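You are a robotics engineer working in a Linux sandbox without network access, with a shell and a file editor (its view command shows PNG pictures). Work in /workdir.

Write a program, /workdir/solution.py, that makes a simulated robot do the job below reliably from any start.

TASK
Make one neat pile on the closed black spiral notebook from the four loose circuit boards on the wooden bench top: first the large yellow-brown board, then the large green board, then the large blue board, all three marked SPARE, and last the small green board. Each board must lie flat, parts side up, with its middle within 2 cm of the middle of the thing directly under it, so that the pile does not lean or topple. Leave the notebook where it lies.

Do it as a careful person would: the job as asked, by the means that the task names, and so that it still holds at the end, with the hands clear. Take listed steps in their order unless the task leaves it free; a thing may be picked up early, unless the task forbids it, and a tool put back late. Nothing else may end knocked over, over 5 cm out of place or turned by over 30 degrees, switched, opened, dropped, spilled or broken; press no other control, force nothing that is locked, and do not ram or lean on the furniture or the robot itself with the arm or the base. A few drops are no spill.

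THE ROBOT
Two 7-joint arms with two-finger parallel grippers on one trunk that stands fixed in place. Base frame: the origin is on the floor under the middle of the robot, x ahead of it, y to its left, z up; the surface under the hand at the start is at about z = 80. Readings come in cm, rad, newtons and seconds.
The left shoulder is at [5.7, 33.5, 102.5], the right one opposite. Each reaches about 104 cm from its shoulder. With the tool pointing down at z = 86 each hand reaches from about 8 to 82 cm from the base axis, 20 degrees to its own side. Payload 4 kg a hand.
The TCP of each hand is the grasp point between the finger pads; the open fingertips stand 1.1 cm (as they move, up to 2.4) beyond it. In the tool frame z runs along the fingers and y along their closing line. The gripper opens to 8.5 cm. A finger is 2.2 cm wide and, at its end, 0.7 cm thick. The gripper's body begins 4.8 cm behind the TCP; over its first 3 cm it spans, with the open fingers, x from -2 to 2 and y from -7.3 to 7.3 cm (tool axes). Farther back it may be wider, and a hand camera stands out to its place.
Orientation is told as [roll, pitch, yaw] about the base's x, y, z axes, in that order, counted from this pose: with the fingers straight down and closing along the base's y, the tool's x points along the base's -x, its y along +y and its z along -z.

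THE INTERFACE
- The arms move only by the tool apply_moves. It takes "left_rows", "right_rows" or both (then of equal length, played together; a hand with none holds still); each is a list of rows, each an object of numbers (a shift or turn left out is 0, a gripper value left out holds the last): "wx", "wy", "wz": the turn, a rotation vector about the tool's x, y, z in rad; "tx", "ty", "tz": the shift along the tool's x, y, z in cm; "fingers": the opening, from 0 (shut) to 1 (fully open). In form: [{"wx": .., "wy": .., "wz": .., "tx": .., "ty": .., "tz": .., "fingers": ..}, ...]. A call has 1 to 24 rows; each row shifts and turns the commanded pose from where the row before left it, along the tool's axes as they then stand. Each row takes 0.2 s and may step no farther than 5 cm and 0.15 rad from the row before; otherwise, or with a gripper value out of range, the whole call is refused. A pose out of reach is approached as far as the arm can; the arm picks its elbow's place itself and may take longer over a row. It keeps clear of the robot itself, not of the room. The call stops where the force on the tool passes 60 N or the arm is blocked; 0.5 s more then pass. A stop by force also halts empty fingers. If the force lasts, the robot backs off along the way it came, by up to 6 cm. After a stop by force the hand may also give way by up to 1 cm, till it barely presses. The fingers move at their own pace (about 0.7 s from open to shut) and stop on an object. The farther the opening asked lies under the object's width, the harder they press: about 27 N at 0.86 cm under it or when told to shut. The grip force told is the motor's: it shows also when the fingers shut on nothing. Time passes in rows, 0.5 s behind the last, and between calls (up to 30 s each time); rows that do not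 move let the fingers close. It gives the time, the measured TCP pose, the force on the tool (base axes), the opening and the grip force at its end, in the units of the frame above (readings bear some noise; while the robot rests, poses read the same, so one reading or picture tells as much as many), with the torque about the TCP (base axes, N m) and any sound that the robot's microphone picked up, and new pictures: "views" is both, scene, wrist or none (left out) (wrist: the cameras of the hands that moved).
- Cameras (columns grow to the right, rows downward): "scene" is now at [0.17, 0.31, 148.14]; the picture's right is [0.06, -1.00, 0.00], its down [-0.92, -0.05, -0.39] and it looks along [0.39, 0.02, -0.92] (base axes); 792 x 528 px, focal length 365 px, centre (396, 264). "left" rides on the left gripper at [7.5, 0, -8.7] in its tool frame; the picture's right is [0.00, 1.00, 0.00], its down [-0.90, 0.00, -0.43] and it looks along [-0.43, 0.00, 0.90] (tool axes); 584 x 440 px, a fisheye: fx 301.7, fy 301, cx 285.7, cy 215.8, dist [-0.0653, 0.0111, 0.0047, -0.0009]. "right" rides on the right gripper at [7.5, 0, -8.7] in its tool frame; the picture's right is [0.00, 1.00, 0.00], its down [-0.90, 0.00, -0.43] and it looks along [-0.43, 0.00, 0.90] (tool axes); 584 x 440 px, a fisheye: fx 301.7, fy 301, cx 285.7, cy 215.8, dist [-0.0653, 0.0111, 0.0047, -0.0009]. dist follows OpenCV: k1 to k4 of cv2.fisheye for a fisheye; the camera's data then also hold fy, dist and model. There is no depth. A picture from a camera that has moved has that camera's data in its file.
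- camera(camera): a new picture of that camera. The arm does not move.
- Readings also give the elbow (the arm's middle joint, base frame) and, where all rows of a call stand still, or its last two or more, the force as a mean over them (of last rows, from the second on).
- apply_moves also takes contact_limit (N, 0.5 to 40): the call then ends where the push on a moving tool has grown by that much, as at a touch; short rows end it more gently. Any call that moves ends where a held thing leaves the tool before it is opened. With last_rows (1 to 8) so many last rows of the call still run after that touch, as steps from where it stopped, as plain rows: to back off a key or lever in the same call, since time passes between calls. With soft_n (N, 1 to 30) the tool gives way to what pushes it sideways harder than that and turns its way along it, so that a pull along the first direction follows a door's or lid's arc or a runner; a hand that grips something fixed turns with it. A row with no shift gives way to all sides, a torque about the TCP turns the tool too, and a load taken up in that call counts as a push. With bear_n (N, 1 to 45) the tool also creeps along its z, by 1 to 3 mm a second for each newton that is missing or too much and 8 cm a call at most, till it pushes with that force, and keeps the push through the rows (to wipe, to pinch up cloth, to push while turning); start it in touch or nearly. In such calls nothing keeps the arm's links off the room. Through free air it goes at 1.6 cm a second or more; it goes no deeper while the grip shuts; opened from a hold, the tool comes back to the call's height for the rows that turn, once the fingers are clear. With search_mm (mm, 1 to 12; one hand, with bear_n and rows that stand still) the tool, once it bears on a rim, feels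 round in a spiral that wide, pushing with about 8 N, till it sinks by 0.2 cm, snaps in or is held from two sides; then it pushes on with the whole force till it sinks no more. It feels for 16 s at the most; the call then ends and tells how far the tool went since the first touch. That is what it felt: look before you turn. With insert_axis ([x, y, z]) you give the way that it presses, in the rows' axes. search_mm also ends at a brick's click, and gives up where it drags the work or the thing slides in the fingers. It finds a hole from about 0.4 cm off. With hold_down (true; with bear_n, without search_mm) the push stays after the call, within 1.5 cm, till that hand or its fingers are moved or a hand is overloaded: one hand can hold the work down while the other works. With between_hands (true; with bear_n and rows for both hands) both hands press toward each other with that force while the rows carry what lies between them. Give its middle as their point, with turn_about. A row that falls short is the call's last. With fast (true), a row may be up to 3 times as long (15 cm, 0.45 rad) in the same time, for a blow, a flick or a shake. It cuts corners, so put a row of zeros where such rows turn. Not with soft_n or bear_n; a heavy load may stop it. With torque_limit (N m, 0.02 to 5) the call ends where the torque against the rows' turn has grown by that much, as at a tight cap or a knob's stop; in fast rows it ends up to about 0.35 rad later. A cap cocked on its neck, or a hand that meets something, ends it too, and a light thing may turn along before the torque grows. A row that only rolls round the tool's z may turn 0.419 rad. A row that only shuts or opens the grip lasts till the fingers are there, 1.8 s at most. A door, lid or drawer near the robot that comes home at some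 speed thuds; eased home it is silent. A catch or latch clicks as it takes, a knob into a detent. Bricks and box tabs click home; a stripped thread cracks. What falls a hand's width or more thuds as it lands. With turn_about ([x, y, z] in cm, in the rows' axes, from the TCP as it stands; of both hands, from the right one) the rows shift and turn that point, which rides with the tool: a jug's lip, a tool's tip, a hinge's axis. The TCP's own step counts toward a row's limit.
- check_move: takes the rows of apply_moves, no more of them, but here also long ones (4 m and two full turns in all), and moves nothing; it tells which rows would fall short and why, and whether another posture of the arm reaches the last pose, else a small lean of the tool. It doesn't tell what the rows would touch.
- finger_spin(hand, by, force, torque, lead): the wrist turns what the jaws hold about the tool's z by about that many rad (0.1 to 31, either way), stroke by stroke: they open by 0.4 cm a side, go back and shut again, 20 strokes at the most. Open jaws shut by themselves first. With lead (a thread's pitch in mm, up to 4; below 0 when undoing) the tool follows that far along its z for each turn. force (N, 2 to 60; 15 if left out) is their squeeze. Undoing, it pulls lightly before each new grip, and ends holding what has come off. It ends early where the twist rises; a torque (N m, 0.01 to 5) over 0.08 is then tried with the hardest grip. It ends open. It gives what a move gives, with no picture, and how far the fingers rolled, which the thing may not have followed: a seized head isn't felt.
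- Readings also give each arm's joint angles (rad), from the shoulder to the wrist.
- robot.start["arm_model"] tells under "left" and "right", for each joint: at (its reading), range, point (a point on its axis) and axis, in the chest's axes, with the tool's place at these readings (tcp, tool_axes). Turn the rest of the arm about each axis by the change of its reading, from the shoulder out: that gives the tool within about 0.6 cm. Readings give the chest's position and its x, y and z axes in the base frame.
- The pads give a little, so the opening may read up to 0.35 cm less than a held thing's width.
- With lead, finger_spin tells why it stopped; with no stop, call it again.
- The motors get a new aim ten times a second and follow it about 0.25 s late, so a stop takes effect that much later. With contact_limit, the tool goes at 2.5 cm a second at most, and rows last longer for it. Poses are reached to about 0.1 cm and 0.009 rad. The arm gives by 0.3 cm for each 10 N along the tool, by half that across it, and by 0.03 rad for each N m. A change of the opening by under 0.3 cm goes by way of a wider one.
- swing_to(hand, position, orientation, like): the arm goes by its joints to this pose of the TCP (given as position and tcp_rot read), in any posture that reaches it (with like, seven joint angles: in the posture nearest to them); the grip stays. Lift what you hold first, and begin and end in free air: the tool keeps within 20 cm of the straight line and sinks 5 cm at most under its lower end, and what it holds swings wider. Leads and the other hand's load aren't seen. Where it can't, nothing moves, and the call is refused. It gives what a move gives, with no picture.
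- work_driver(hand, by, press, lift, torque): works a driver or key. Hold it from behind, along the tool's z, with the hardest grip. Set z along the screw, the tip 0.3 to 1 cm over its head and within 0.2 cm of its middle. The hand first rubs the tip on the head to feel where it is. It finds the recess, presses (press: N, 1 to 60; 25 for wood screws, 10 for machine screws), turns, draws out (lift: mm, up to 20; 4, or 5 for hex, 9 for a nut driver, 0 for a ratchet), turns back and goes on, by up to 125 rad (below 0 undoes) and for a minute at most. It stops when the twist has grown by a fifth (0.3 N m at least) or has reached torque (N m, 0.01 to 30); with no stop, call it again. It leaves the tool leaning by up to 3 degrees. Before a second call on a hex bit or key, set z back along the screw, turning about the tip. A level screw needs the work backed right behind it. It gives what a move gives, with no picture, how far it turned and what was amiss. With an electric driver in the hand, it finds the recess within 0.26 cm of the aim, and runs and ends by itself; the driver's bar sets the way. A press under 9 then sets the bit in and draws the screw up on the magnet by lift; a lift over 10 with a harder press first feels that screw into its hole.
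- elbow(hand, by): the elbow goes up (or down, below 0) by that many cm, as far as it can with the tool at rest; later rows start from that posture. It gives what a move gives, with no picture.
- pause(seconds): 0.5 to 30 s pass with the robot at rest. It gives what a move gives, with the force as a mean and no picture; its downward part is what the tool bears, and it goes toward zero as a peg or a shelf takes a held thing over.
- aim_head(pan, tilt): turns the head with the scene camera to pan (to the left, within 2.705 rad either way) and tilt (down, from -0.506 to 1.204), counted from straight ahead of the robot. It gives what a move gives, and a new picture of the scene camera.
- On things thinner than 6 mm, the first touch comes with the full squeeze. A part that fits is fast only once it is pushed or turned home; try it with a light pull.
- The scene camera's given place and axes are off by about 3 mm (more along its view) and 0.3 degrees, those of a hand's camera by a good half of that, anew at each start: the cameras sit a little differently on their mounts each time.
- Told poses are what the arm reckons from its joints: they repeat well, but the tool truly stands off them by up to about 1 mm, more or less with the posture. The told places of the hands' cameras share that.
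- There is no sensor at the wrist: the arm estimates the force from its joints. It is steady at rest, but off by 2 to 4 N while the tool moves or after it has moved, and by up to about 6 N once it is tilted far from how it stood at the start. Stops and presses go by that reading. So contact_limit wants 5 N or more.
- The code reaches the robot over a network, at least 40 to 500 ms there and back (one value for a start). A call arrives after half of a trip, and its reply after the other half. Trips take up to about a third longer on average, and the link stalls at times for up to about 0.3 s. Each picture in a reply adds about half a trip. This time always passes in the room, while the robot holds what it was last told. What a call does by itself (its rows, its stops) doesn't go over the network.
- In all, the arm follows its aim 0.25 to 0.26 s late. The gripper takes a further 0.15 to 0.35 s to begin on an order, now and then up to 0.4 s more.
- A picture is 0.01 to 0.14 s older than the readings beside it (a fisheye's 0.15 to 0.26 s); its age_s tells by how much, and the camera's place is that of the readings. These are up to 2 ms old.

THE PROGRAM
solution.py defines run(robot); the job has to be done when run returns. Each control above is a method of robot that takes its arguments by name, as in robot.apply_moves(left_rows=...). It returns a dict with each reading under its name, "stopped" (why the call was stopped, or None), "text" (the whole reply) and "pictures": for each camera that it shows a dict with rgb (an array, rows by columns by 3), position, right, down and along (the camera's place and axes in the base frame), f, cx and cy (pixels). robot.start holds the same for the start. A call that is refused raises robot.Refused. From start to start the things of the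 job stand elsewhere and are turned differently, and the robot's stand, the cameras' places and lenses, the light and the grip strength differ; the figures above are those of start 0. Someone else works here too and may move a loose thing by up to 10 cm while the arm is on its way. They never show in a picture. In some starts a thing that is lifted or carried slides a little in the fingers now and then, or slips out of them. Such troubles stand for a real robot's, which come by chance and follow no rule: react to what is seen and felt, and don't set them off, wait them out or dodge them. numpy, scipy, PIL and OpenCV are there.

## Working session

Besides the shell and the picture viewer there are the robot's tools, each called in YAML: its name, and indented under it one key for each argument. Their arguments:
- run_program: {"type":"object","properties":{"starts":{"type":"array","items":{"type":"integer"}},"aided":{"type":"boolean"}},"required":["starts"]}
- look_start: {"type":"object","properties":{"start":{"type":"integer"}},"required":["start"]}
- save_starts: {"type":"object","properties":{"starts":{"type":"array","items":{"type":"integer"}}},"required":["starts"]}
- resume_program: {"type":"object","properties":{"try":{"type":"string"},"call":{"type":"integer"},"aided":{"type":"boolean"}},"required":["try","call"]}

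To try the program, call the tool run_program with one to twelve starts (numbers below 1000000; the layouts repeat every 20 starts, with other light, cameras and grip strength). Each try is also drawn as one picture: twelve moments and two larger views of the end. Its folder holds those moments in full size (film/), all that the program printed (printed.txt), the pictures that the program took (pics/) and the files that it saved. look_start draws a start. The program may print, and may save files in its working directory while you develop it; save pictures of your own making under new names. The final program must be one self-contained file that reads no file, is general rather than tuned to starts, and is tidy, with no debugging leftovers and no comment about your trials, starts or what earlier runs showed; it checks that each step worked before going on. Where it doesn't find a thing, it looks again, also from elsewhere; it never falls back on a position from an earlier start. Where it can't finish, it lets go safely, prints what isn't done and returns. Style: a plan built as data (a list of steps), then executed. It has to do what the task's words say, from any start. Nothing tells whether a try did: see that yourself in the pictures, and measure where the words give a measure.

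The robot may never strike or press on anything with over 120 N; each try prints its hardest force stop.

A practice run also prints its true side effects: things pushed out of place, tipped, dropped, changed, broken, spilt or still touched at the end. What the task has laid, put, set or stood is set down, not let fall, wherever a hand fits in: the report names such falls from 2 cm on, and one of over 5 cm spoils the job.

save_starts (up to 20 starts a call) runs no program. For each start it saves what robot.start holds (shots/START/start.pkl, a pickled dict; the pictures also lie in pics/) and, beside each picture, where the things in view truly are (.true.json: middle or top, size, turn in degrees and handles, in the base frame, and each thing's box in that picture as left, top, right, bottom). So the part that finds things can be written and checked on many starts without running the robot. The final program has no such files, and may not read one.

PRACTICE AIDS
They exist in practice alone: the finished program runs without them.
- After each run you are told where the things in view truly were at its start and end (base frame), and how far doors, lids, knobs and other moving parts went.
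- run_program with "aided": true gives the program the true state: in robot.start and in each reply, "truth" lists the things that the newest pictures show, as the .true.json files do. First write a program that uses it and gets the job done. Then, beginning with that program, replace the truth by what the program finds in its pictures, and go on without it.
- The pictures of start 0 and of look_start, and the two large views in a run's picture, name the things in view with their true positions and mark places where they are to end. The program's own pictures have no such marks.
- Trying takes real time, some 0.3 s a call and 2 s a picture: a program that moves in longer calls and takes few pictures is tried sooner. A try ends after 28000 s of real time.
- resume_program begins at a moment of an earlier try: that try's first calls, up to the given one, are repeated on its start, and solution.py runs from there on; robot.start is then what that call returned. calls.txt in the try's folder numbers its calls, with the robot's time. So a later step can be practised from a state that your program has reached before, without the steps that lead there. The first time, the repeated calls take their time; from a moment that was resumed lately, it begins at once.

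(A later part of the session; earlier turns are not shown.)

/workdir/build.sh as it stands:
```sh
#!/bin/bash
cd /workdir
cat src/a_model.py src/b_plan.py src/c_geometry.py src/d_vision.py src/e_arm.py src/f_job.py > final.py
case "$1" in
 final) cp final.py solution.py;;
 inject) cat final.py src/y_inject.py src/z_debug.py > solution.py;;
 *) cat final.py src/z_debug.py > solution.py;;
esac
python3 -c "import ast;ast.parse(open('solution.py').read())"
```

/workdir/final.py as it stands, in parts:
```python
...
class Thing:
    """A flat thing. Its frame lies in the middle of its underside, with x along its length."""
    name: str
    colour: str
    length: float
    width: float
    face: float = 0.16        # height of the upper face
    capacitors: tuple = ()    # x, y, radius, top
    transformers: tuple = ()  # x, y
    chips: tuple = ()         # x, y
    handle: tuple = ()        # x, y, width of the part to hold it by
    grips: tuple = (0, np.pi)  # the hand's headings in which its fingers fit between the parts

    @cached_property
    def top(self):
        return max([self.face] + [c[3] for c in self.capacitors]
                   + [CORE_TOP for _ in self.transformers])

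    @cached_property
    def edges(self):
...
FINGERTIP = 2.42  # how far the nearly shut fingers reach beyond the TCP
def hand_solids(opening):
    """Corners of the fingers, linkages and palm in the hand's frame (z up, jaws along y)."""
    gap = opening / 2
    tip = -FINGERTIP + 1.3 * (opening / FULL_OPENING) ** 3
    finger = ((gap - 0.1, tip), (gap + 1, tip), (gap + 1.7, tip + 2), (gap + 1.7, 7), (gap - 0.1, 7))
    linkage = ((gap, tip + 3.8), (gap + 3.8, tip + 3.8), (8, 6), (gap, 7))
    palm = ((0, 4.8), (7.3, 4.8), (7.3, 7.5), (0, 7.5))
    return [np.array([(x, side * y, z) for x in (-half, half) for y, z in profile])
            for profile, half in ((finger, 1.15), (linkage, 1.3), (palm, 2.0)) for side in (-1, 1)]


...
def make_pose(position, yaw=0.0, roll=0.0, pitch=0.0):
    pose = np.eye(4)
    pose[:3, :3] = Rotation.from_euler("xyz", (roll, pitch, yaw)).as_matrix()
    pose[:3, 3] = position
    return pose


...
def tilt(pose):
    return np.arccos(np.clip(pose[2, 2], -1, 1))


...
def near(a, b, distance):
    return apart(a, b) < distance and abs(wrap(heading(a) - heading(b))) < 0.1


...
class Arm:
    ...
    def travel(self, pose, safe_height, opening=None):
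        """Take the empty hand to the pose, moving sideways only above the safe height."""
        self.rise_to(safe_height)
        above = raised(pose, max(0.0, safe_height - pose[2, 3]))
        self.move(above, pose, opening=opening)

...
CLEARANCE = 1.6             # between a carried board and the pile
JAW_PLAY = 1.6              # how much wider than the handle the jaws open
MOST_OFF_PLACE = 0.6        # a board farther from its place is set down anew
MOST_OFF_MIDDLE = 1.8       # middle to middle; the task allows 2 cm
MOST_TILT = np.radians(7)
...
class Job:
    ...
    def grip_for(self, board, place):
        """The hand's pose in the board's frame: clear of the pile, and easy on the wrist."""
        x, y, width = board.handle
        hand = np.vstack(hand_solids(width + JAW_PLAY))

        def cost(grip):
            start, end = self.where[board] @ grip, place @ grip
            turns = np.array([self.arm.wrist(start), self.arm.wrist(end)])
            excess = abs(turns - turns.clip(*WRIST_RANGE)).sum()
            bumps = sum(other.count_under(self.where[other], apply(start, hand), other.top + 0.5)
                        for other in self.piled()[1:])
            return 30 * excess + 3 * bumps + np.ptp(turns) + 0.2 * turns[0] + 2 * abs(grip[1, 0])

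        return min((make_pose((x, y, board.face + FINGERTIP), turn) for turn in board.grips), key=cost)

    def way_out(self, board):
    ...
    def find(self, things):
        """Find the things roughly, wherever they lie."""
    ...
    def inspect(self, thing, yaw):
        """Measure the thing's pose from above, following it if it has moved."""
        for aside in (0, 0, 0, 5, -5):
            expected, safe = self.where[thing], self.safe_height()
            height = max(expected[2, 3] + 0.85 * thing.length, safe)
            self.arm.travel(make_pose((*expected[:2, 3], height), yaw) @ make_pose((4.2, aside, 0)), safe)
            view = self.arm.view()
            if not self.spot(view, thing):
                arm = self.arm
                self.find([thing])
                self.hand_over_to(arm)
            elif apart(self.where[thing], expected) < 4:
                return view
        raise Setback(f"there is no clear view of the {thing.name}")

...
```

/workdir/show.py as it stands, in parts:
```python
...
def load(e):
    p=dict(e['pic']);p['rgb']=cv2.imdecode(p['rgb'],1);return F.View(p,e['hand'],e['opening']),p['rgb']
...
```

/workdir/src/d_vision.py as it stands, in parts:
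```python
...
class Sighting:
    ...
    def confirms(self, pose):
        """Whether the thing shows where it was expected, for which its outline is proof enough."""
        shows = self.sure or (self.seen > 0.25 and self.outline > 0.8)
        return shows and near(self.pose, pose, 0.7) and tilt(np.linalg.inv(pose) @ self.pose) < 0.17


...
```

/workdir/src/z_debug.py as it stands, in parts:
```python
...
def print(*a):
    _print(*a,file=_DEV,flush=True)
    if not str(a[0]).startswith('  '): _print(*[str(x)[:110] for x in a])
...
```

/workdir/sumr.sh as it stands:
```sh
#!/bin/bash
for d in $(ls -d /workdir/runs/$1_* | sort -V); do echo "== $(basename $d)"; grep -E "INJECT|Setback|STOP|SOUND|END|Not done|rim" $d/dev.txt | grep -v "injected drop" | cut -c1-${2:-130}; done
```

```bash
cd /workdir; ./sumr.sh 013 110 | grep -E "==|rim|not between"; sed -n '/INJECT small/,$p' runs/013_start29/dev.txt | cut -c1-160; echo; sed -n '/INJECT large blue/,$p' runs/013_start32/dev.txt | cut -c1-160 | head -14
```

```text
== 013_start1
  rim large yello shift 0.10 err -0.07  0.04 -0.15 yaw  0.0 tilt 0.1/0
  rim large green shift 0.10 err -0.09  0.11 -0.18 yaw -1.0 tilt 2.0/2
== 013_start2
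  rim large yello shift 0.10 err -0.05  0.05 -0.13 yaw -0.3 tilt 0.1/0
  rim large green shift 0.00 err  0.02  0.11 -0.14 yaw -0.3 tilt 6.7/2
== 013_start3
  rim large yello shift 0.00 err -0.07  0.09 -0.21 yaw  0.2 tilt 0.8/0
  rim large green shift 0.10 err -0.13 -0.01 -0.33 yaw  0.0 tilt 2.4/2
== 013_start24
  rim large yello shift 0.10 err  0.10  0.07 -0.23 yaw  0.2 tilt 0.3/0
  rim large green shift 0.00 err  0.06  0.01 -0.36 yaw  0.1 tilt 3.2/2
== 013_start25
  rim large yello shift 0.00 err -0.02 -0.19 -0.00 yaw  0.4 tilt 0.3/0
  rim large green shift 0.30 err  0.22 -0.05 -0.02 yaw  0.1 tilt 5.5/2
== 013_start28
  rim large yello shift 0.00 err -0.02 -0.12 -0.11 yaw -0.2 tilt 0.1/0
  rim large green shift 0.10 err  0.09 -0.20 -0.17 yaw -0.7 tilt 2.9/2
== 013_start29
  rim large yello shift 0.14 err  0.16 -0.19 -0.07 yaw  0.1 tilt 0.1/0
  rim large green shift 0.10 err -0.12 -0.10 -0.16 yaw  0.2 tilt 2.1/2
Setback: the small green board is not between the fingers
== 013_start32
  rim large yello shift 0.10 err -0.20  0.06  0.39 yaw  0.3 tilt 0.4/0
  rim large green shift 0.10 err -0.08 -0.11  0.30 yaw -0.0 tilt 2.6/2
INJECT small green board 0.2 row 3 of 9 opening 0.00
Setback: injected drop
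  rest right True [-0.815, 0.513, -1.232, 1.412, 0.483, 1.548, 2.754] None
  v46 c141 t235 spot/inspect   blue   seen 1.00 o 0.98 p 0.93 @ 47.9  -6.6 84.88  -89 t0.8 err -0.36  0.29  0.16 yaw  0.5 tilt 0.8/1
  v47 c143 t238 spot/inspect   small  seen 1.00 o 0.94 p 0.73 @ 47.4 -17.7 81.44    1 t4.3 err -0.27  0.35  0.12 yaw  0.3 tilt 4.3/5
  v48 c145 t240 reach_for/pick_up small  seen 0.64 o 0.67 p 0.50 @ 47.5 -17.7 81.48    1 t5.8 err -0.23  0.28  0.16 yaw  0.4 tilt 5.8/5
  v49 c150 t248 pick_up/transfer small  seen 0.41 o 0.54 p 0.55 @ 47.5 -17.7 81.58    2 t5.0 err -0.20  0.36  0.25 yaw -0.0 tilt 5.0/5
Setback: the small green board is not between the fingers
  rest right True [-0.82, 0.527, -1.253, 1.41, 0.494, 1.557, 2.747] None
  v50 c154 t261 spot/inspect   blue   seen 1.00 o 0.98 p 0.90 @ 47.9  -6.6 84.89  -88 t0.7 err -0.36  0.32  0.17 yaw  0.5 tilt 0.7/1
  v51 c156 t264 spot/inspect   small  seen 1.00 o 0.95 p 0.73 @ 47.4 -17.7 81.41    2 t4.0 err -0.26  0.35  0.08 yaw -0.4 tilt 4.0/5
  v52 c158 t266 reach_for/pick_up small  seen 0.63 o 0.69 p 0.55 @ 47.5 -17.7 81.53    2 t6.1 err -0.24  0.31  0.20 yaw -0.4 tilt 6.1/5
  v53 c163 t274 pick_up/transfer small  seen 0.43 o 0.54 p 0.64 @ 47.5 -17.6 81.58    2 t4.4 err -0.18  0.40  0.25 yaw -0.2 tilt 4.4/5
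  v54 c166 t278 in_hand/_inh   small  seen 0.38 o 1.00 p 0.80 @ 46.8 -20.7 83.52    2 t5.7 err -0.30  0.29  0.20 yaw -0.4 tilt 5.7/5
  hold small green handle at -0.06 -0.25 0.02 tilt 1.1 yaw 90.5 w 1.59
  v55 c168 t281 in_hand/_inh   small  seen 0.35 o 1.00 p 0.80 @ 47.4  -5.9 88.21    1 t0.8 err -0.31  0.29  0.19 yaw -0.9 tilt 0.8/1
  hold small green handle at 0.01 -0.28 0.02 tilt 1.1 yaw 89.9 w 1.59
  v56 c171 t287 in_hand/_inh   small  seen 0.37 o 0.88 p 0.70 @ 47.4  -5.8 86.79    1 t3.2 err -0.31  0.51  0.37 yaw -1.1 tilt 3.2/1
  hold small green handle at -0.18 -0.19 0.32 tilt 3.1 yaw 89.3 w 1.59
  v57 c176 t293 spot/inspect   small  seen 1.00 o 0.97 p 0.77 @ 47.4  -5.9 86.45    3 t1.1 err -0.33  0.24  0.13 yaw  0.7 tilt 1.1/1
  v57 c176 t293 check_base/stack blue   seen 0.84 o 1.00 p 0.67 @ 48.0  -6.6 84.87  -89 t0.6 err -0.34  0.30  0.15 yaw  0.3 tilt 0.6/1
  rest right True [-0.82, 0.518, -1.241, 1.414, 0.485, 1.55, 2.751] None
The four boards are piled on the notebook.
END 0.30 t0 z82.2 | 0.78 t2 z83.9 | 0.73 t1 z85.6 | 0.92 t1 z87.1

INJECT large blue board 1.0 row 8 of 10 opening 0.00
Setback: injected drop
  rest left True [-0.822, 0.518, -1.246, 1.414, 0.489, 1.55, 2.754] None
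  v30 c90 t174 spot/inspect   blue   seen 1.00 o 0.99 p 0.85 @ 39.9   3.2 85.12   -0 t0.7 err -0.08 -0.01  0.39 yaw -0.1 tilt 0.7/1
  v30 c90 t174 check_base/stack green  seen 1.00 o 0.82 p 0.22 @ 39.9   3.2 85.17   -0 t1.6 err -0.04  0.01  0.43 yaw -0.2 tilt 1.6/1
  rim large green shift 0.10 err -0.08 -0.11  0.30 yaw -0.0 tilt 2.6/2
  rest left True [-0.817, 0.511, -1.23, 1.415, 0.478, 1.545, 2.761] None
  v31 c94 t184 spot/inspect   blue   seen 1.00 o 1.00 p 0.85 @ 39.9   3.1 84.63   -0 t1.4 err -0.10 -0.09 -0.09 yaw -0.2 tilt 1.4/1
  v32 c96 t189 spot/inspect   small  seen 1.00 o 1.00 p 0.91 @ 47.3 -32.6 79.68    0 t2.6 err -0.11  0.08 -0.34 yaw  0.0 tilt 2.6/0
  v33 c98 t192 reach_for/pick_up small  seen 0.76 o 1.00 p 0.84 @ 47.2 -32.6 79.76   -0 t1.6 err -0.16  0.16 -0.26 yaw -0.1 tilt 1.6/0
  v34 c103 t200 pick_up/transfer small  seen 0.73 o 1.00 p 0.80 @ 47.2 -32.6 79.76    0 t0.9 err -0.20  0.13 -0.26 yaw  0.1 tilt 0.9/0
  v35 c106 t205 in_hand/_inh   small  seen 0.50 o 1.00 p 0.80 @ 47.2 -32.4 82.84    1 t1.1 err -0.24  0.10 -0.28 yaw -0.1 tilt 1.1/0
  hold small green handle at 0.04 -0.17 -0.52 tilt 0.7 yaw -178.8 w 1.94
  v36 c108 t209 in_hand/_inh   small  seen 0.50 o 0.98 p 0.78 @ 39.2  -7.1 82.81    1 t0.1 err -0.21  0.09 -0.31 yaw  0.0 tilt 0.1/1
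```

```bash
cd /workdir && python3 - <<'EOF'
def sub(path, old, new):
    s=open(path).read(); assert s.count(old)==1,(path,old,s.count(old)); open(path,'w').write(s.replace(old,new))
A='src/a_model.py'; V='src/d_vision.py'; J='src/f_job.py'; E='src/e_arm.py'
sub(V,'''        """Whether the thing shows where it was expected, for which its outline is proof enough."""
        shows = self.sure or (self.seen > 0.25 and self.outline > 0.8)
        return shows and near(self.pose, pose, 0.7) and tilt(np.linalg.inv(pose) @ self.pose) < 0.17
''','''        """Whether the thing shows where it was expected, which takes less proof than a find."""
        return (self.seen > 0.25 and self.score > 1.0 and near(self.pose, pose, 0.7)
                and tilt(np.linalg.inv(pose) @ self.pose) < 0.17)
''')
sub(A,'''    face: float = 0.16        # height of the upper face
    capacitors: tuple = ()    # x, y, radius, top
    transformers: tuple = ()  # x, y
    chips: tuple = ()         # x, y
    handle: tuple = ()        # x, y, width of the part to hold it by
''','''    face: float = 0.16         # height of the upper face
    capacitors: tuple = ()     # x, y, radius, top
    transformers: tuple = ()   # x, y
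    chips: tuple = ()          # x, y
    handle: tuple = ()         # x, y, width of the part to hold it by
''')
sub(A,'''    finger = ((gap - 0.1, tip), (gap + 1, tip), (gap + 1.7, tip + 2), (gap + 1.7, 7), (gap - 0.1, 7))
''','''    finger = ((gap - 0.1, tip), (gap + 1, tip), (gap + 1.7, tip + 2), (gap + 1.7, 7),
              (gap - 0.1, 7))
''')
sub(J,'''        return min((make_pose((x, y, board.face + FINGERTIP), turn) for turn in board.grips), key=cost)
''','''        grips = [make_pose((x, y, board.face + FINGERTIP), turn) for turn in board.grips]
        return min(grips, key=cost)
''')
sub(J,'''            height = max(expected[2, 3] + 0.85 * thing.length, safe)
            self.arm.travel(make_pose((*expected[:2, 3], height), yaw) @ make_pose((4.2, aside, 0)), safe)
''','''            above = make_pose((*expected[:2, 3], max(expected[2, 3] + 0.85 * thing.length, safe)), yaw)
            self.arm.travel(above @ make_pose((CAMERA_SETBACK, aside, 0)), safe)
''')
EOF
python3 - <<'EOF'
def sub(path, old, new):
    s=open(path).read(); assert s.count(old)==1,(path,old,s.count(old)); open(path,'w').write(s.replace(old,new))
J='/workdir/src/f_job.py'
sub(J,'''            above = make_pose((*expected[:2, 3], max(expected[2, 3] + 0.85 * thing.length, safe)), yaw)
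            self.arm.travel(above @ make_pose((CAMERA_SETBACK, aside, 0)), safe)
''','''            height = max(expected[2, 3] + 0.85 * thing.length, safe)
            above = make_pose((*expected[:2, 3], height), yaw)
            self.arm.travel(above @ make_pose((VIEW_SHIFT, aside, 0)), safe)
''')
sub(J,'''JAW_PLAY = 1.6              # how much wider than the handle the jaws open
''','''JAW_PLAY = 1.6              # how much wider than the handle the jaws open
VIEW_SHIFT = 4.2            # takes the fingers out of the camera's sight of a thing below
''')
EOF
./build.sh; awk 'length>100{print FILENAME": "FNR": "length}' final.py; python3 -m pyflakes final.py 2>&1 | head; python3 -m pycodestyle --max-line-length=100 final.py 2>&1 | head; grep -n -B3 -A2 "^# ------" final.py | head -80; wc -l final.py
```

```text
python3.13: No module named pyflakes
python3.13: No module named pycodestyle
13-import numpy as np
14-from scipy.spatial.transform import Rotation
15-
16:# ---------------------------------------------------------------------------------- the things
17-
18-BENCH = 80.0
--
129-            for profile, half in ((finger, 1.15), (linkage, 1.3), (palm, 2.0)) for side in (-1, 1)]
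130-
131-
132:# ------------------------------------------------------------------------------------ the plan
133-
134-
--
151-)
152-PLAN = [("survey",), *(("stack", layer) for layer in LAYERS), ("clear_hands",)]
153-
154:# ------------------------------------------------------------------------------------ geometry
155-
156-
--
197-    return cv2.rotatedRectangleIntersection(*boxes)[0] != cv2.INTERSECT_NONE
198-
199-
200:# -------------------------------------------------------------------------------------- vision
201-
202-WOOD = np.array([0.60, 0.45, 0.33])  # pictures are balanced so that the bench has this colour
--
428-    return max((s for s in sightings if s.sure), key=lambda s: s.score + s.seen / 2, default=None)
429-
430-
431:# ------------------------------------------------------------------------------------ the arms
432-
433-TO_TOOL = np.array([-1, 1, -1])  # from the hand's frame to the tool's
--
539-        return View(picture, self.pose, self.opening)
540-
541-
542:# ------------------------------------------------------------------------------------- the job
543-
544-CARRY_HEIGHT = BENCH + 2.8  # underside of a carried board, clear of what lies on the bench
877 final.py
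```

run_program:
  starts: [40,41,42,43,44,45,46,47,48,49,50,51]
  aided: true

```text
start 40: the program ran to its end; ended at 202 s after 118 calls; force stops 0; side effects: none; picture: runs/014_start40/film.png
truly, at the start (base frame, cm): spare circuit board middle [41.6, -25.8, 80.9], turned 90.0 degrees; notebook middle [47.0, 1.3, 80.6], turned 24.0 degrees; spare circuit board middle [46.0, 23.3, 80.9], turned 90.0 degrees; spare circuit board middle [40.7, 49.0, 80.9], turned 90.0 degrees; scrap circuit board middle [39.2, -44.3, 80.8], turned 90.0 degrees; wall mount rail middle [66.8, 19.0, 82.8], turned 92.0 degrees; long screwdriver middle [67.8, -10.4, 83.2], turned 91.0 degrees; aa battery middle [48.5, 63.0, 80.7], turned 100.0 degrees; spares drawer middle [46.7, -12.7, 66.3], slid to 0.0 (shut 0.0, open 28.0); clear fuse middle [55.0, 65.5, 80.3], turned 115.0 degrees; mains lead plug middle [38.4, 65.1, 84.2], turned 90.0 degrees; tool drawer middle [46.6, 49.7, 66.3], slid to -0.0 (shut 0.0, open 28.0); aa battery middle [66.0, 66.5, 80.7], turned 165.0 degrees; plastic bag middle [83.9, 54.9, 80.4]; mains lead connector middle [60.5, 72.0, 80.7], turned -110.0 degrees
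truly, at the end (base frame, cm): spare circuit board middle [47.2, 1.5, 82.2], turned 24.0 degrees; notebook middle [47.0, 1.3, 80.6], turned 24.0 degrees; spare circuit board middle [46.3, 2.0, 83.9], turned 24.0 degrees; spare circuit board middle [45.5, 1.7, 85.6], turned 24.0 degrees; scrap circuit board middle [44.8, 2.2, 87.2], turned 114.0 degrees; long screwdriver middle [67.8, -10.4, 83.2], turned 91.0 degrees; wall mount rail middle [66.8, 19.0, 82.8], turned 92.0 degrees; aa battery middle [48.5, 63.0, 80.7], turned 100.0 degrees; mains lead plug middle [38.4, 65.1, 84.2], turned 90.0 degrees; screw dish middle [63.5, -59.6, 81.0], turned 90.0 degrees; tool drawer middle [46.6, 49.7, 66.3], slid to -0.0 (shut 0.0, open 28.0); aa battery middle [66.0, 66.5, 80.7], turned 165.0 degrees
truly, parts that move: spares drawer slides from 0 (shut) to 280 (open) mm: 0 at the start, 0 to 0 on the way, 0 at the end; tool drawer slides from 0 (shut) to 280 (open) mm: -0 at the start, -0 to -0 on the way, -0 at the end; test socket switch turns from -12 (shut) to 12 (open) degrees: -12 at the start, -12 to -12 on the way, -12 at the end
The four boards are piled on the notebook.
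END 0.28 t0 z82.2 | 1.03 t2 z83.9 | 0.85 t1 z85.6 | 0.86 t1 z87.2

start 41: the program ran to its end; ended at 309 s after 197 calls; force stops 0; side effects: none; picture: runs/014_start41/film.png
truly, at the start (base frame, cm): spare circuit board middle [46.0, -24.0, 80.9], turned 90.0 degrees; notebook middle [46.1, -2.7, 80.6], turned -125.0 degrees; spare circuit board middle [44.9, 20.9, 80.9], turned 90.0 degrees; spare circuit board middle [42.3, 38.0, 80.9], turned 90.0 degrees; scrap circuit board middle [38.3, -45.2, 80.8], turned 90.0 degrees; long screwdriver middle [67.8, -10.4, 83.2], turned 91.0 degrees; wall mount rail middle [66.8, 19.0, 82.8], turned 92.0 degrees; spares drawer middle [46.7, -12.7, 66.3], slid to 0.0 (shut 0.0, open 28.0)
truly, at the end (base frame, cm): spare circuit board middle [46.1, -2.8, 82.2], turned 54.0 degrees; notebook middle [46.1, -2.7, 80.6], turned -125.0 degrees; spare circuit board middle [45.0, -2.9, 83.9], turned 54.0 degrees; spare circuit board middle [44.5, -3.4, 85.6], turned 54.0 degrees; scrap circuit board middle [43.7, -3.5, 87.2], turned 145.0 degrees; wall mount rail middle [66.8, 19.0, 82.8], turned 92.0 degrees; long screwdriver middle [67.8, -10.4, 83.2], turned 91.0 degrees; aa battery middle [48.5, 63.0, 80.7], turned 100.0 degrees; mains lead plug middle [38.4, 65.1, 84.2], turned 90.0 degrees; screw dish middle [63.5, -59.6, 81.0], turned 90.0 degrees; clear fuse middle [55.0, 65.5, 80.3], turned 115.0 degrees; tool drawer middle [46.6, 49.7, 66.3], slid to -0.0 (shut 0.0, open 28.0); aa battery middle [66.0, 66.5, 80.7], turned 165.0 degrees
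truly, parts that move: spares drawer slides from 0 (shut) to 280 (open) mm: 0 at the start, 0 to 0 on the way, 0 at the end; tool drawer slides from 0 (shut) to 280 (open) mm: -0 at the start, -0 to -0 on the way, -0 at the end; test socket switch turns from -12 (shut) to 12 (open) degrees: -12 at the start, -12 to -12 on the way, -12 at the end
Setback: the large yellow-brown board has left the jaws
Setback: stopped in row 10 (left hand): the held thing left the tool; the commanded pose is now the measured o
Setback: the small green board has left the jaws
Setback: stopped in row 10 (right hand): the held thing left the tool; the commanded pose is now the measured 
The four boards are piled on the notebook.
END 0.10 t0 z82.2 | 1.10 t2 z83.9 | 0.71 t1 z85.6 | 0.81 t1 z87.2

start 42: the program ran to its end; ended at 211 s after 124 calls; force stops 0; side effects: none; picture: runs/014_start42/film.png
truly, at the start (base frame, cm): spare circuit board middle [42.9, -30.8, 80.9], turned 90.0 degrees; notebook middle [46.8, 1.9, 80.6], turned -23.0 degrees; spare circuit board middle [48.7, 25.2, 80.9], turned 90.0 degrees; spare circuit board middle [49.3, 62.7, 80.9], turned 90.0 degrees; scrap circuit board middle [41.0, -42.2, 80.8], turned 90.0 degrees; wall mount rail middle [66.8, 29.0, 82.8], turned 92.0 degrees; long screwdriver middle [67.8, -0.4, 83.2], turned 91.0 degrees; spares drawer middle [46.7, -2.7, 66.3], slid to 0.0 (shut 0.0, open 28.0)
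truly, at the end (base frame, cm): spare circuit board middle [47.1, 1.8, 82.2], turned 157.0 degrees; notebook middle [46.8, 1.9, 80.6], turned -23.0 degrees; spare circuit board middle [47.2, 0.7, 83.9], turned 158.0 degrees; spare circuit board middle [47.9, 0.2, 85.6], turned 158.0 degrees; scrap circuit board middle [48.0, -0.6, 87.2], turned 67.0 degrees; wall mount rail middle [66.8, 29.0, 82.8], turned 92.0 degrees; screw dish middle [63.5, -49.6, 81.0], turned 90.0 degrees; long screwdriver middle [67.8, -0.4, 83.2], turned 91.0 degrees; repair slip middle [79.0, -48.5, 80.1], its own corners [[81.1, -54.6, 80.0], [85.4, -48.4, 80.0], [76.8, -42.4, 80.0], [72.6, -48.6, 80.0]], 100% lying open
truly, parts that move: spares drawer slides from 0 (shut) to 280 (open) mm: 0 at the start, 0 to 0 on the way, 0 at the end; tool drawer slides from 0 (shut) to 280 (open) mm: -0 at the start, -0 to -0 on the way, -0 at the end; test socket switch turns from -12 (shut) to 12 (open) degrees: -12 at the start, -12 to -12 on the way, -12 at the end
The four boards are piled on the notebook.
END 0.32 t0 z82.2 | 1.10 t2 z83.9 | 0.86 t1 z85.6 | 0.81 t1 z87.2

start 43: the program ran to its end; ended at 246 s after 159 calls; force stops 0; side effects: none; picture: runs/014_start43/film.png
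truly, at the start (base frame, cm): spare circuit board middle [46.6, -22.4, 80.9], turned 90.0 degrees; notebook middle [44.4, 1.8, 80.6], turned -149.0 degrees; spare circuit board middle [39.0, 23.0, 80.9], turned 90.0 degrees; spare circuit board middle [58.8, 55.6, 80.9], turned 90.0 degrees; scrap circuit board middle [43.1, -32.2, 80.8], turned 90.0 degrees; wall mount rail middle [66.8, 24.0, 82.8], turned 92.0 degrees; aa battery middle [48.5, 68.0, 80.7], turned 100.0 degrees; mains lead plug middle [38.4, 70.1, 84.2], turned 90.0 degrees; long screwdriver middle [67.8, -5.4, 83.2], turned 91.0 degrees; clear fuse middle [55.0, 70.5, 80.3], turned 115.0 degrees; tool drawer middle [46.6, 54.7, 66.3], slid to -0.0 (shut 0.0, open 28.0); spares drawer middle [46.7, -7.7, 66.3], slid to 0.0 (shut 0.0, open 28.0); aa battery middle [66.0, 71.5, 80.7], turned 165.0 degrees
truly, at the end (base frame, cm): spare circuit board middle [44.2, 1.7, 82.2], turned 31.0 degrees; notebook middle [44.4, 1.8, 80.6], turned -149.0 degrees; spare circuit board middle [43.2, 2.1, 83.9], turned 31.0 degrees; spare circuit board middle [42.4, 1.7, 85.6], turned 31.0 degrees; scrap circuit board middle [41.6, 2.2, 87.2], turned 121.0 degrees; wall mount rail middle [66.8, 24.0, 82.8], turned 92.0 degrees; screw dish middle [63.5, -54.6, 81.0], turned 90.0 degrees; long screwdriver middle [67.8, -5.4, 83.2], turned 91.0 degrees; aa battery middle [48.5, 68.0, 80.7], turned 100.0 degrees; mains lead plug middle [38.4, 70.1, 84.2], turned 90.0 degrees
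truly, parts that move: tool drawer slides from 0 (shut) to 280 (open) mm: -0 at the start, -0 to -0 on the way, -0 at the end; spares drawer slides from 0 (shut) to 280 (open) mm: 0 at the start, 0 to 0 on the way, 0 at the end; test socket switch turns from -12 (shut) to 12 (open) degrees: -12 at the start, -12 to -12 on the way, -12 at the end
Setback: the large yellow-brown board has left the jaws
Setback: stopped in row 8 (right hand): the held thing left the tool; the commanded pose is now the measured o
The four boards are piled on the notebook.
END 0.22 t0 z82.2 | 1.08 t2 z83.9 | 0.89 t1 z85.6 | 0.94 t1 z87.2

start 44: the program ran to its end; ended at 158 s after 114 calls; force stops 0; side effects: none; picture: runs/014_start44/film.png
truly, at the start (base frame, cm): spare circuit board middle [47.5, -20.8, 80.9], turned 90.0 degrees; notebook middle [46.0, -5.0, 80.6], turned 90.0 degrees; spare circuit board middle [40.7, 10.4, 80.9], turned 90.0 degrees; spare circuit board middle [46.9, 24.5, 80.9], turned 90.0 degrees; scrap circuit board middle [39.1, -48.9, 80.8], turned 90.0 degrees; wall mount rail middle [66.8, 19.0, 82.8], turned 92.0 degrees; long screwdriver middle [67.8, -10.4, 83.2], turned 91.0 degrees; tool drawer middle [46.7, 49.7, 66.3], slid to -0.0 (shut 0.0, open 28.0); spares drawer middle [46.7, -12.7, 66.3], slid to 0.0 (shut 0.0, open 28.0)
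truly, at the end (base frame, cm): spare circuit board middle [45.9, -4.9, 82.2], turned 90.0 degrees; notebook middle [46.0, -5.0, 80.6], turned 90.0 degrees; spare circuit board middle [45.0, -5.6, 83.9], turned 90.0 degrees; spare circuit board middle [44.8, -6.4, 85.6], turned 90.0 degrees; scrap circuit board middle [44.0, -6.7, 87.2], turned 180.0 degrees; wall mount rail middle [66.8, 19.0, 82.8], turned 92.0 degrees; long screwdriver middle [67.8, -10.4, 83.2], turned 91.0 degrees; aa battery middle [48.5, 63.0, 80.7], turned 100.0 degrees; mains lead plug middle [38.4, 65.1, 84.2], turned 90.0 degrees; screw dish middle [63.5, -59.6, 81.0], turned 90.0 degrees; tool drawer middle [46.7, 49.7, 66.3], slid to -0.0 (shut 0.0, open 28.0); aa battery middle [66.0, 66.5, 80.7], turned 165.0 degrees
truly, parts that move: tool drawer slides from 0 (shut) to 280 (open) mm: -0 at the start, -0 to -0 on the way, -0 at the end; spares drawer slides from 0 (shut) to 280 (open) mm: 0 at the start, 0 to 0 on the way, 0 at the end
The four boards are piled on the notebook.
END 0.14 t0 z82.2 | 1.14 t2 z83.9 | 0.82 t1 z85.6 | 0.85 t1 z87.2

start 45: the program ran to its end; ended at 196 s after 124 calls; force stops 0; side effects: none; picture: runs/014_start45/film.png
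truly, at the start (base frame, cm): spare circuit board middle [34.2, -39.1, 80.9], turned 90.0 degrees; notebook middle [40.0, 2.4, 80.6], turned 161.0 degrees; spare circuit board middle [36.9, 35.2, 80.9], turned 90.0 degrees; spare circuit board middle [46.9, 57.7, 80.9], turned 90.0 degrees; scrap circuit board middle [49.2, -44.3, 80.8], turned 90.0 degrees; long screwdriver middle [62.8, -5.4, 83.2], turned 91.0 degrees; wall mount rail middle [61.8, 24.0, 82.8], turned 92.0 degrees; spares drawer middle [41.7, -7.7, 66.3], slid to 0.0 (shut 0.0, open 28.0); television middle [88.8, 5.0, 85.2], turned 90.0 degrees; foam sheet middle [89.5, 0.2, 81.0], turned 90.0 degrees; aa battery middle [43.5, 68.0, 80.7], turned 100.0 degrees; mount bolt middle [79.5, -37.5, 82.4], turned 70.0 degrees; tool drawer middle [41.7, 54.7, 66.3], slid to -0.0 (shut 0.0, open 28.0); clear fuse middle [50.0, 70.5, 80.3], turned 115.0 degrees; mains lead plug middle [33.4, 70.1, 84.2], turned 90.0 degrees
truly, at the end (base frame, cm): spare circuit board middle [39.7, 2.4, 82.2], turned 161.0 degrees; notebook middle [40.0, 2.4, 80.6], turned 161.0 degrees; spare circuit board middle [40.1, 1.3, 83.9], turned 162.0 degrees; spare circuit board middle [40.8, 0.8, 85.6], turned 162.0 degrees; scrap circuit board middle [41.1, -0.1, 87.2], turned 72.0 degrees; wall mount rail middle [61.8, 24.0, 82.8], turned 92.0 degrees; screw dish middle [58.5, -54.6, 81.0], turned 90.0 degrees; long screwdriver middle [62.8, -5.4, 83.2], turned 91.0 degrees; repair slip middle [74.0, -53.5, 80.1], its own corners [[76.1, -59.6, 80.0], [80.4, -53.4, 80.0], [71.8, -47.4, 80.0], [67.6, -53.6, 80.0]], 100% lying open; aa battery middle [43.5, 68.0, 80.7], turned 100.0 degrees; mains lead plug middle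 [33.4, 70.1, 84.2], turned 90.0 degrees; clear fuse middle [50.0, 70.5, 80.3], turned 115.0 degrees
truly, parts that move: spares drawer slides from 0 (shut) to 280 (open) mm: 0 at the start, 0 to 0 on the way, 0 at the end; tool drawer slides from 0 (shut) to 280 (open) mm: -0 at the start, -0 to -0 on the way, -0 at the end; test socket switch turns from -12 (shut) to 12 (open) degrees: -12 at the start, -12 to -12 on the way, -12 at the end
The four boards are piled on the notebook.
END 0.30 t0 z82.2 | 1.17 t2 z83.9 | 0.86 t1 z85.6 | 0.95 t1 z87.2

start 46: the program ran to its end; ended at 168 s after 124 calls; force stops 0; side effects: none; picture: runs/014_start46/film.png
truly, at the start (base frame, cm): spare circuit board middle [45.5, -43.9, 80.9], turned 90.0 degrees; notebook middle [46.8, -4.2, 80.6], turned 5.0 degrees; spare circuit board middle [52.8, 22.7, 80.9], turned 90.0 degrees; spare circuit board middle [44.9, 35.4, 80.9], turned 90.0 degrees; scrap circuit board middle [50.8, -32.4, 80.8], turned 90.0 degrees; long screwdriver middle [72.8, -5.4, 83.2], turned 91.0 degrees; wall mount rail middle [71.8, 24.0, 82.8], turned 92.0 degrees; screw dish middle [68.5, -54.6, 81.0], turned 90.0 degrees; spares drawer middle [51.7, -7.7, 66.3], slid to 0.0 (shut 0.0, open 28.0)
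truly, at the end (base frame, cm): spare circuit board middle [47.0, -4.3, 82.2], turned 4.0 degrees; notebook middle [46.8, -4.2, 80.6], turned 5.0 degrees; spare circuit board middle [46.4, -3.5, 83.9], turned 5.0 degrees; spare circuit board middle [45.6, -3.4, 85.6], turned 5.0 degrees; scrap circuit board middle [45.1, -2.8, 87.2], turned 95.0 degrees; wall mount rail middle [71.8, 24.0, 82.8], turned 92.0 degrees; screw dish middle [68.5, -54.6, 81.0], turned 90.0 degrees; long screwdriver middle [72.8, -5.4, 83.2], turned 91.0 degrees; mains lead plug middle [43.4, 70.1, 84.2], turned 90.0 degrees; aa battery middle [53.5, 68.0, 80.7], turned 100.0 degrees
truly, parts that move: spares drawer slides from 0 (shut) to 280 (open) mm: 0 at the start, 0 to 0 on the way, 0 at the end; tool drawer slides from 0 (shut) to 280 (open) mm: -0 at the start, -0 to -0 on the way, -0 at the end; test socket switch turns from -12 (shut) to 12 (open) degrees: -12 at the start, -12 to -12 on the way, -12 at the end
The four boards are piled on the notebook.
END 0.22 t0 z82.2 | 1.00 t2 z83.9 | 0.81 t1 z85.6 | 0.78 t1 z87.2

start 47: the program ran to its end; ended at 188 s after 140 calls; force stops 0; side effects: none; picture: runs/014_start47/film.png
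truly, at the start (base frame, cm): spare circuit board middle [54.8, -26.1, 80.9], turned 90.0 degrees; notebook middle [49.4, 0.9, 80.6], turned 176.0 degrees; spare circuit board middle [43.5, 19.9, 80.9], turned 90.0 degrees; spare circuit board middle [55.4, 38.9, 80.9], turned 90.0 degrees; scrap circuit board middle [51.5, -38.1, 80.8], turned 90.0 degrees; long screwdriver middle [72.8, -0.4, 83.2], turned 91.0 degrees; wall mount rail middle [71.8, 29.0, 82.8], turned 92.0 degrees; spares drawer middle [51.7, -2.7, 66.3], slid to 0.0 (shut 0.0, open 28.0); screw dish middle [68.5, -49.6, 81.0], turned 90.0 degrees; mount bolt middle [89.5, -32.5, 82.4], turned 70.0 degrees
truly, at the end (base frame, cm): spare circuit board middle [49.2, 0.9, 82.2], turned 176.0 degrees; notebook middle [49.4, 0.9, 80.6], turned 176.0 degrees; spare circuit board middle [49.8, -0.2, 83.9], turned 176.0 degrees; spare circuit board middle [50.6, -0.4, 85.6], turned 176.0 degrees; scrap circuit board middle [51.2, -1.3, 87.2], turned 86.0 degrees; wall mount rail middle [71.8, 29.0, 82.8], turned 92.0 degrees; screw dish middle [68.5, -49.6, 81.0], turned 90.0 degrees; long screwdriver middle [72.8, -0.4, 83.2], turned 91.0 degrees
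truly, parts that move: spares drawer slides from 0 (shut) to 280 (open) mm: 0 at the start, 0 to 0 on the way, 0 at the end; tool drawer slides from 0 (shut) to 280 (open) mm: -0 at the start, -0 to -0 on the way, -0 at the end
Setback: stopped in row 11 (right hand): the held thing left the tool; the commanded pose is now the measured 
The four boards are piled on the notebook.
END 0.20 t0 z82.2 | 1.25 t2 z83.9 | 0.82 t1 z85.6 | 1.08 t1 z87.2

start 48: the program ran to its end; ended at 187 s after 138 calls; force stops 0; side effects: none; picture: runs/014_start48/film.png
truly, at the start (base frame, cm): spare circuit board middle [54.7, -31.7, 80.9], turned 90.0 degrees; notebook middle [48.9, -5.5, 80.6], turned 139.0 degrees; spare circuit board middle [55.0, 14.7, 80.9], turned 90.0 degrees; spare circuit board middle [58.1, 48.7, 80.9], turned 90.0 degrees; scrap circuit board middle [58.1, -52.4, 80.8], turned 90.0 degrees; long screwdriver middle [72.8, -10.4, 83.2], turned 91.0 degrees; wall mount rail middle [71.8, 19.0, 82.8], turned 92.0 degrees; spares drawer middle [51.7, -12.7, 66.3], slid to 0.0 (shut 0.0, open 28.0)
truly, at the end (base frame, cm): spare circuit board middle [48.8, -5.3, 82.2], turned 139.0 degrees; notebook middle [48.9, -5.5, 80.6], turned 139.0 degrees; spare circuit board middle [48.8, -6.4, 83.9], turned 139.0 degrees; spare circuit board middle [49.3, -7.1, 85.6], turned 139.0 degrees; scrap circuit board middle [49.3, -8.0, 87.2], turned 49.0 degrees; mains lead plug middle [43.4, 65.1, 84.2], turned 90.0 degrees; wall mount rail middle [71.8, 19.0, 82.8], turned 92.0 degrees; aa battery middle [53.5, 63.0, 80.7], turned 100.0 degrees; long screwdriver middle [72.8, -10.4, 83.2], turned 91.0 degrees; screw dish middle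 [68.5, -59.6, 81.0], turned 90.0 degrees; clear fuse middle [60.0, 65.5, 80.3], turned 115.0 degrees; tool drawer middle [51.6, 49.7, 66.3], slid to -0.0 (shut 0.0, open 28.0); test socket switch middle [42.9, 73.1, 83.7], turned to -12.0 degrees (shut -12.0, open 12.0)
truly, parts that move: spares drawer slides from 0 (shut) to 280 (open) mm: 0 at the start, 0 to 0 on the way, 0 at the end; tool drawer slides from 0 (shut) to 280 (open) mm: -0 at the start, -0 to -0 on the way, -0 at the end; test socket switch turns from -12 (shut) to 12 (open) degrees: -12 at the start, -12 to -12 on the way, -12 at the end
Setback: stopped in row 9 (right hand): the held thing left the tool; the commanded pose is now the measured o
The four boards are piled on the notebook.
END 0.22 t0 z82.2 | 1.10 t2 z83.9 | 0.86 t1 z85.6 | 0.90 t1 z87.2

start 49: the program ran to its end; ended at 196 s after 115 calls; force stops 0; side effects: none; picture: runs/014_start49/film.png
truly, at the start (base frame, cm): spare circuit board middle [47.6, -26.0, 80.9], turned 90.0 degrees; notebook middle [49.8, -7.7, 80.6], turned -177.0 degrees; spare circuit board middle [50.3, 14.5, 80.9], turned 90.0 degrees; spare circuit board middle [52.4, 46.4, 80.9], turned 90.0 degrees; scrap circuit board middle [42.0, -47.0, 80.8], turned 90.0 degrees; long screwdriver middle [67.8, -10.4, 83.2], turned 91.0 degrees; wall mount rail middle [66.8, 19.0, 82.8], turned 92.0 degrees; spares drawer middle [46.7, -12.7, 66.3], slid to 0.0 (shut 0.0, open 28.0); aa battery middle [48.5, 63.0, 80.7], turned 100.0 degrees; tool drawer middle [46.6, 49.7, 66.3], slid to -0.0 (shut 0.0, open 28.0); mount bolt middle [84.5, -42.5, 82.4], turned 70.0 degrees; mains lead plug middle [38.4, 65.1, 84.2], turned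 90.0 degrees; screw dish middle [63.5, -59.6, 81.0], turned 90.0 degrees
truly, at the end (base frame, cm): spare circuit board middle [49.7, -7.4, 82.2], turned 3.0 degrees; notebook middle [49.8, -7.7, 80.6], turned -177.0 degrees; spare circuit board middle [49.1, -6.5, 83.9], turned 3.0 degrees; spare circuit board middle [48.4, -6.4, 85.6], turned 2.0 degrees; scrap circuit board middle [47.9, -5.8, 87.2], turned 93.0 degrees; wall mount rail middle [66.8, 19.0, 82.8], turned 92.0 degrees; long screwdriver middle [67.8, -10.4, 83.2], turned 91.0 degrees; aa battery middle [48.5, 63.0, 80.7], turned 100.0 degrees; mains lead plug middle [38.4, 65.1, 84.2], turned 90.0 degrees; screw dish middle [63.5, -59.6, 81.0], turned 90.0 degrees; tool drawer middle [46.6, 49.7, 66.3], slid to -0.0 (shut 0.0, open 28.0); aa battery middle [66.0, 66.5, 80.7], turned 165.0 degrees
truly, parts that move: spares drawer slides from 0 (shut) to 280 (open) mm: 0 at the start, 0 to 0 on the way, 0 at the end; tool drawer slides from 0 (shut) to 280 (open) mm: -0 at the start, -0 to -0 on the way, -0 at the end; test socket switch turns from -12 (shut) to 12 (open) degrees: -12 at the start, -12 to -12 on the way, -12 at the end
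The four boards are piled on the notebook.
END 0.32 t0 z82.2 | 1.08 t2 z83.9 | 0.71 t1 z85.6 | 0.78 t1 z87.2

start 50: the program ran to its end; ended at 204 s after 124 calls; force stops 0; side effects: none; picture: runs/014_start50/film.png
truly, at the start (base frame, cm): spare circuit board middle [48.1, -15.9, 80.9], turned 90.0 degrees; notebook middle [46.8, 7.9, 80.6], turned -157.0 degrees; spare circuit board middle [47.5, 33.8, 80.9], turned 90.0 degrees; spare circuit board middle [56.4, 49.8, 80.9], turned 90.0 degrees; scrap circuit board middle [41.5, -44.2, 80.8], turned 90.0 degrees; aa battery middle [53.5, 68.0, 80.7], turned 100.0 degrees; mains lead plug middle [43.4, 70.1, 84.2], turned 90.0 degrees; clear fuse middle [60.0, 70.5, 80.3], turned 115.0 degrees; aa battery middle [71.0, 71.5, 80.7], turned 165.0 degrees; mains lead connector middle [65.5, 77.0, 80.7], turned -110.0 degrees; long screwdriver middle [72.8, -5.4, 83.2], turned 91.0 degrees; test socket switch middle [42.9, 78.1, 83.7], turned to -12.0 degrees (shut -12.0, open 12.0); spares drawer middle [51.7, -7.7, 66.3], slid to 0.0 (shut 0.0, open 28.0); tool drawer middle [51.6, 54.7, 66.3], slid to -0.0 (shut 0.0, open 28.0); wall mount rail middle [71.8, 24.0, 82.8], turned 92.0 degrees; plastic bag middle [88.9, 60.0, 80.4]
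truly, at the end (base frame, cm): spare circuit board middle [46.7, 8.0, 82.2], turned 24.0 degrees; notebook middle [46.8, 7.9, 80.6], turned -157.0 degrees; spare circuit board middle [45.7, 8.6, 83.9], turned 24.0 degrees; spare circuit board middle [45.0, 8.5, 85.6], turned 24.0 degrees; scrap circuit board middle [44.2, 8.8, 87.2], turned 115.0 degrees; wall mount rail middle [71.8, 24.0, 82.8], turned 92.0 degrees; screw dish middle [68.5, -54.6, 81.0], turned 90.0 degrees; long screwdriver middle [72.8, -5.4, 83.2], turned 91.0 degrees; mains lead plug middle [43.4, 70.1, 84.2], turned 90.0 degrees; aa battery middle [53.5, 68.0, 80.7], turned 100.0 degrees
truly, parts that move: test socket switch turns from -12 (shut) to 12 (open) degrees: -12 at the start, -12 to -12 on the way, -12 at the end; spares drawer slides from 0 (shut) to 280 (open) mm: 0 at the start, 0 to 0 on the way, 0 at the end; tool drawer slides from 0 (shut) to 280 (open) mm: -0 at the start, -0 to -0 on the way, -0 at the end
The four boards are piled on the notebook.
END 0.14 t0 z82.2 | 1.17 t2 z83.9 | 0.71 t1 z85.6 | 0.85 t1 z87.2

start 51: the program ran to its end; ended at 200 s after 138 calls; force stops 0; side effects: none; picture: runs/014_start51/film.png
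truly, at the start (base frame, cm): spare circuit board middle [52.0, -26.7, 80.9], turned 90.0 degrees; notebook middle [46.5, -4.6, 80.6], turned -15.0 degrees; spare circuit board middle [44.1, 18.1, 80.9], turned 90.0 degrees; spare circuit board middle [57.4, 50.0, 80.9], turned 90.0 degrees; scrap circuit board middle [44.2, -55.9, 80.8], turned 90.0 degrees; long screwdriver middle [72.8, -10.4, 83.2], turned 91.0 degrees; spares drawer middle [51.7, -12.7, 66.3], slid to 0.0 (shut 0.0, open 28.0); wall mount rail middle [71.8, 19.0, 82.8], turned 92.0 degrees
truly, at the end (base frame, cm): spare circuit board middle [46.9, -4.7, 82.2], turned 165.0 degrees; notebook middle [46.5, -4.6, 80.6], turned -15.0 degrees; spare circuit board middle [47.4, -5.8, 83.9], turned 165.0 degrees; spare circuit board middle [48.1, -6.4, 85.6], turned 165.0 degrees; scrap circuit board middle [48.4, -7.1, 87.2], turned 75.0 degrees; mains lead plug middle [43.4, 65.1, 84.2], turned 90.0 degrees; wall mount rail middle [71.8, 19.0, 82.8], turned 92.0 degrees; aa battery middle [53.5, 63.0, 80.7], turned 100.0 degrees; long screwdriver middle [72.8, -10.4, 83.2], turned 91.0 degrees; screw dish middle [68.5, -59.6, 81.0], turned 90.0 degrees; tool drawer middle [51.6, 49.7, 66.3], slid to -0.0 (shut 0.0, open 28.0); test socket switch middle [42.9, 73.1, 83.7], turned to -12.0 degrees (shut -12.0, open 12.0)
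truly, parts that move: spares drawer slides from 0 (shut) to 280 (open) mm: 0 at the start, 0 to 0 on the way, 0 at the end; tool drawer slides from 0 (shut) to 280 (open) mm: -0 at the start, -0 to -0 on the way, -0 at the end; test socket switch turns from -12 (shut) to 12 (open) degrees: -12 at the start, -12 to -12 on the way, -12 at the end
Setback: stopped in row 10 (right hand): the held thing left the tool; the commanded pose is now the measured 
The four boards are piled on the notebook.
END 0.41 t0 z82.2 | 1.21 t2 z83.9 | 0.92 t1 z85.6 | 0.76 t1 z87.2
```

```bash
cd /workdir; cat > stats.py <<'EOF'
import sys,glob,re,collections,numpy as np,pickle
st=collections.defaultdict(list); holds=[]; 
for run in sys.argv[1:]:
  for f in sorted(glob.glob(f'runs/{run}_*/dev.txt')):
    best={}
    for l in open(f):
        m=re.match(r'  v(\d+) c\d+ t\d+ (\S+) +(\w+) +seen (\S+) o (\S+) p (\S+) @.*err +(\S+) +(\S+) +(\S+) yaw +(\S+) tilt (\S+)/(\d+)',l)
        if m:
            g=m.groups(); k=(g[0],g[1].split('/')[0],g[2]); v=[float(x) for x in g[3:]]
            if k not in best or v[1]+v[2]>best[k][1]+best[k][2]: best[k]=v
        m=re.match(r'  hold (.*) handle at (\S+) (\S+) (\S+) tilt (\S+)',l)
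        if m and (float(m[5])>3.5 or abs(float(m[2]))>.5): print(f.split('/')[1],l.strip())
    for k,v in best.items():
        if k[1]=='check_base' and k[2]!='blue': continue
        st[k[1:]].append(v)
        if v[1]+v[2]<1.3 or np.hypot(v[3],v[4])>.7: print(f.split('/')[1],k,v)
    L=pickle.load(open(f.replace('dev.txt','log.pkl'),'rb'))
    n=0
    for e in L:
        if any('survey' in x[5] for x in e['fits']): n+=1
    if n!=3: print(f,'survey views',n)
for k,a in sorted(st.items()):
    a=np.array(a); a=a[a[:,1]+a[:,2]>1.0]
    print(k,len(a),'seen %.2f o %.2f p %.2f xy %.2f z %.2f tilt %.1f'%(a[:,0].min(),a[:,1].min(),a[:,2].min(),np.hypot(a[:,3],a[:,4]).max(),abs(a[:,5]).max(),abs(a[:,7]-a[:,8]).max()))
EOF
python3 stats.py 014
```

```text
014_start42 ('32', 'reach_for', 'small') [0.85, 0.0, 0.16, 4.28, 6.35, 0.17, -4.0, 1.3, 0.0]
014_start43 hold large blue  handle at -0.04 -0.09 -0.73 tilt 6.3 yaw -180.0 w 1.88
014_start43 hold large blue  handle at -0.05 -0.03 -0.72 tilt 6.0 yaw 179.9 w 1.88
014_start44 hold small green handle at 0.12 0.04 -0.63 tilt 4.1 yaw 179.8 w 1.89
014_start44 hold small green handle at 0.14 0.06 -0.61 tilt 4.3 yaw 179.9 w 1.89
014_start44 ('10', 'search', 'noteb') [0.29, 0.84, 0.67, 30.19, 31.31, 0.03, 1.5, 0.0, 0.0]
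014_start45 ('5', 'reach_for', 'yello') [0.8, 0.16, 0.23, -1.8, -5.78, 0.15, -1.9, 3.7, 0.0]
014_start45 ('14', 'search', 'noteb') [0.64, 0.71, 0.57, 35.39, -27.67, 0.03, -159.5, 0.0, 0.0]
014_start46 hold large yello handle at -0.12 -0.12 -0.35 tilt 9.2 yaw 3.5 w 1.20
014_start46 hold large yello handle at -0.12 -0.11 -0.35 tilt 9.4 yaw 3.5 w 1.20
014_start46 ('32', 'reach_for', 'small') [0.84, 0.0, 0.0, 5.5, 5.01, -0.09, 0.1, 0.6, 0.0]
014_start48 ('11', 'search', 'noteb') [0.27, 0.96, 0.77, 27.36, -70.47, 0.03, -139.0, 0.0, 0.0]
014_start49 hold large yello handle at -0.27 0.04 -0.60 tilt 3.8 yaw -0.3 w 1.18
014_start49 hold large yello handle at -0.30 0.08 -0.57 tilt 4.4 yaw -0.3 w 1.18
014_start50 ('5', 'reach_for', 'yello') [0.66, 0.03, 0.2, 1.69, 5.54, 1.06, 0.6, 2.3, 0.0]
('check_base', 'blue') 12 seen 0.91 o 0.90 p 0.66 xy 0.29 z 0.42 tilt 0.7
('in_hand', 'blue') 49 seen 0.53 o 0.88 p 0.58 xy 0.38 z 0.48 tilt 1.3
('in_hand', 'green') 48 seen 0.55 o 0.88 p 0.79 xy 0.37 z 0.48 tilt 1.1
('in_hand', 'small') 51 seen 0.48 o 0.93 p 0.74 xy 0.34 z 0.35 tilt 1.5
('in_hand', 'yello') 48 seen 0.50 o 0.93 p 0.82 xy 0.38 z 0.48 tilt 0.7
('pick_up', 'blue') 13 seen 0.52 o 0.90 p 0.62 xy 0.33 z 0.48 tilt 1.3
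('pick_up', 'green') 12 seen 0.55 o 0.92 p 0.87 xy 0.35 z 0.47 tilt 0.5
('pick_up', 'small') 16 seen 0.72 o 0.93 p 0.74 xy 0.35 z 0.34 tilt 1.6
('pick_up', 'yello') 16 seen 0.49 o 0.96 p 0.86 xy 0.34 z 0.43 tilt 0.5
('reach_for', 'blue') 13 seen 0.67 o 0.92 p 0.75 xy 0.29 z 0.47 tilt 0.4
('reach_for', 'green') 12 seen 0.67 o 0.97 p 0.86 xy 0.29 z 0.50 tilt 0.6
('reach_for', 'small') 16 seen 0.76 o 0.97 p 0.68 xy 0.34 z 0.36 tilt 1.8
('reach_for', 'yello') 16 seen 0.64 o 0.95 p 0.85 xy 0.34 z 0.43 tilt 0.6
('search', 'noteb') 9 seen 0.27 o 0.71 p 0.57 xy 75.59 z 0.03 tilt 0.0
('search', 'small') 2 seen 1.00 o 0.98 p 0.77 xy 0.28 z 0.25 tilt 0.6
('search', 'yello') 2 seen 0.85 o 0.96 p 0.96 xy 0.18 z 0.09 tilt 0.8
('spot', 'blue') 41 seen 1.00 o 0.92 p 0.84 xy 0.38 z 0.54 tilt 0.7
('spot', 'green') 37 seen 1.00 o 0.86 p 0.89 xy 0.38 z 0.56 tilt 1.1
('spot', 'noteb') 28 seen 0.67 o 0.76 p 0.61 xy 0.51 z 0.03 tilt 0.0
('spot', 'small') 30 seen 1.00 o 0.92 p 0.68 xy 0.35 z 0.40 tilt 2.3
('spot', 'yello') 42 seen 1.00 o 0.97 p 0.97 xy 0.41 z 0.44 tilt 0.7
```

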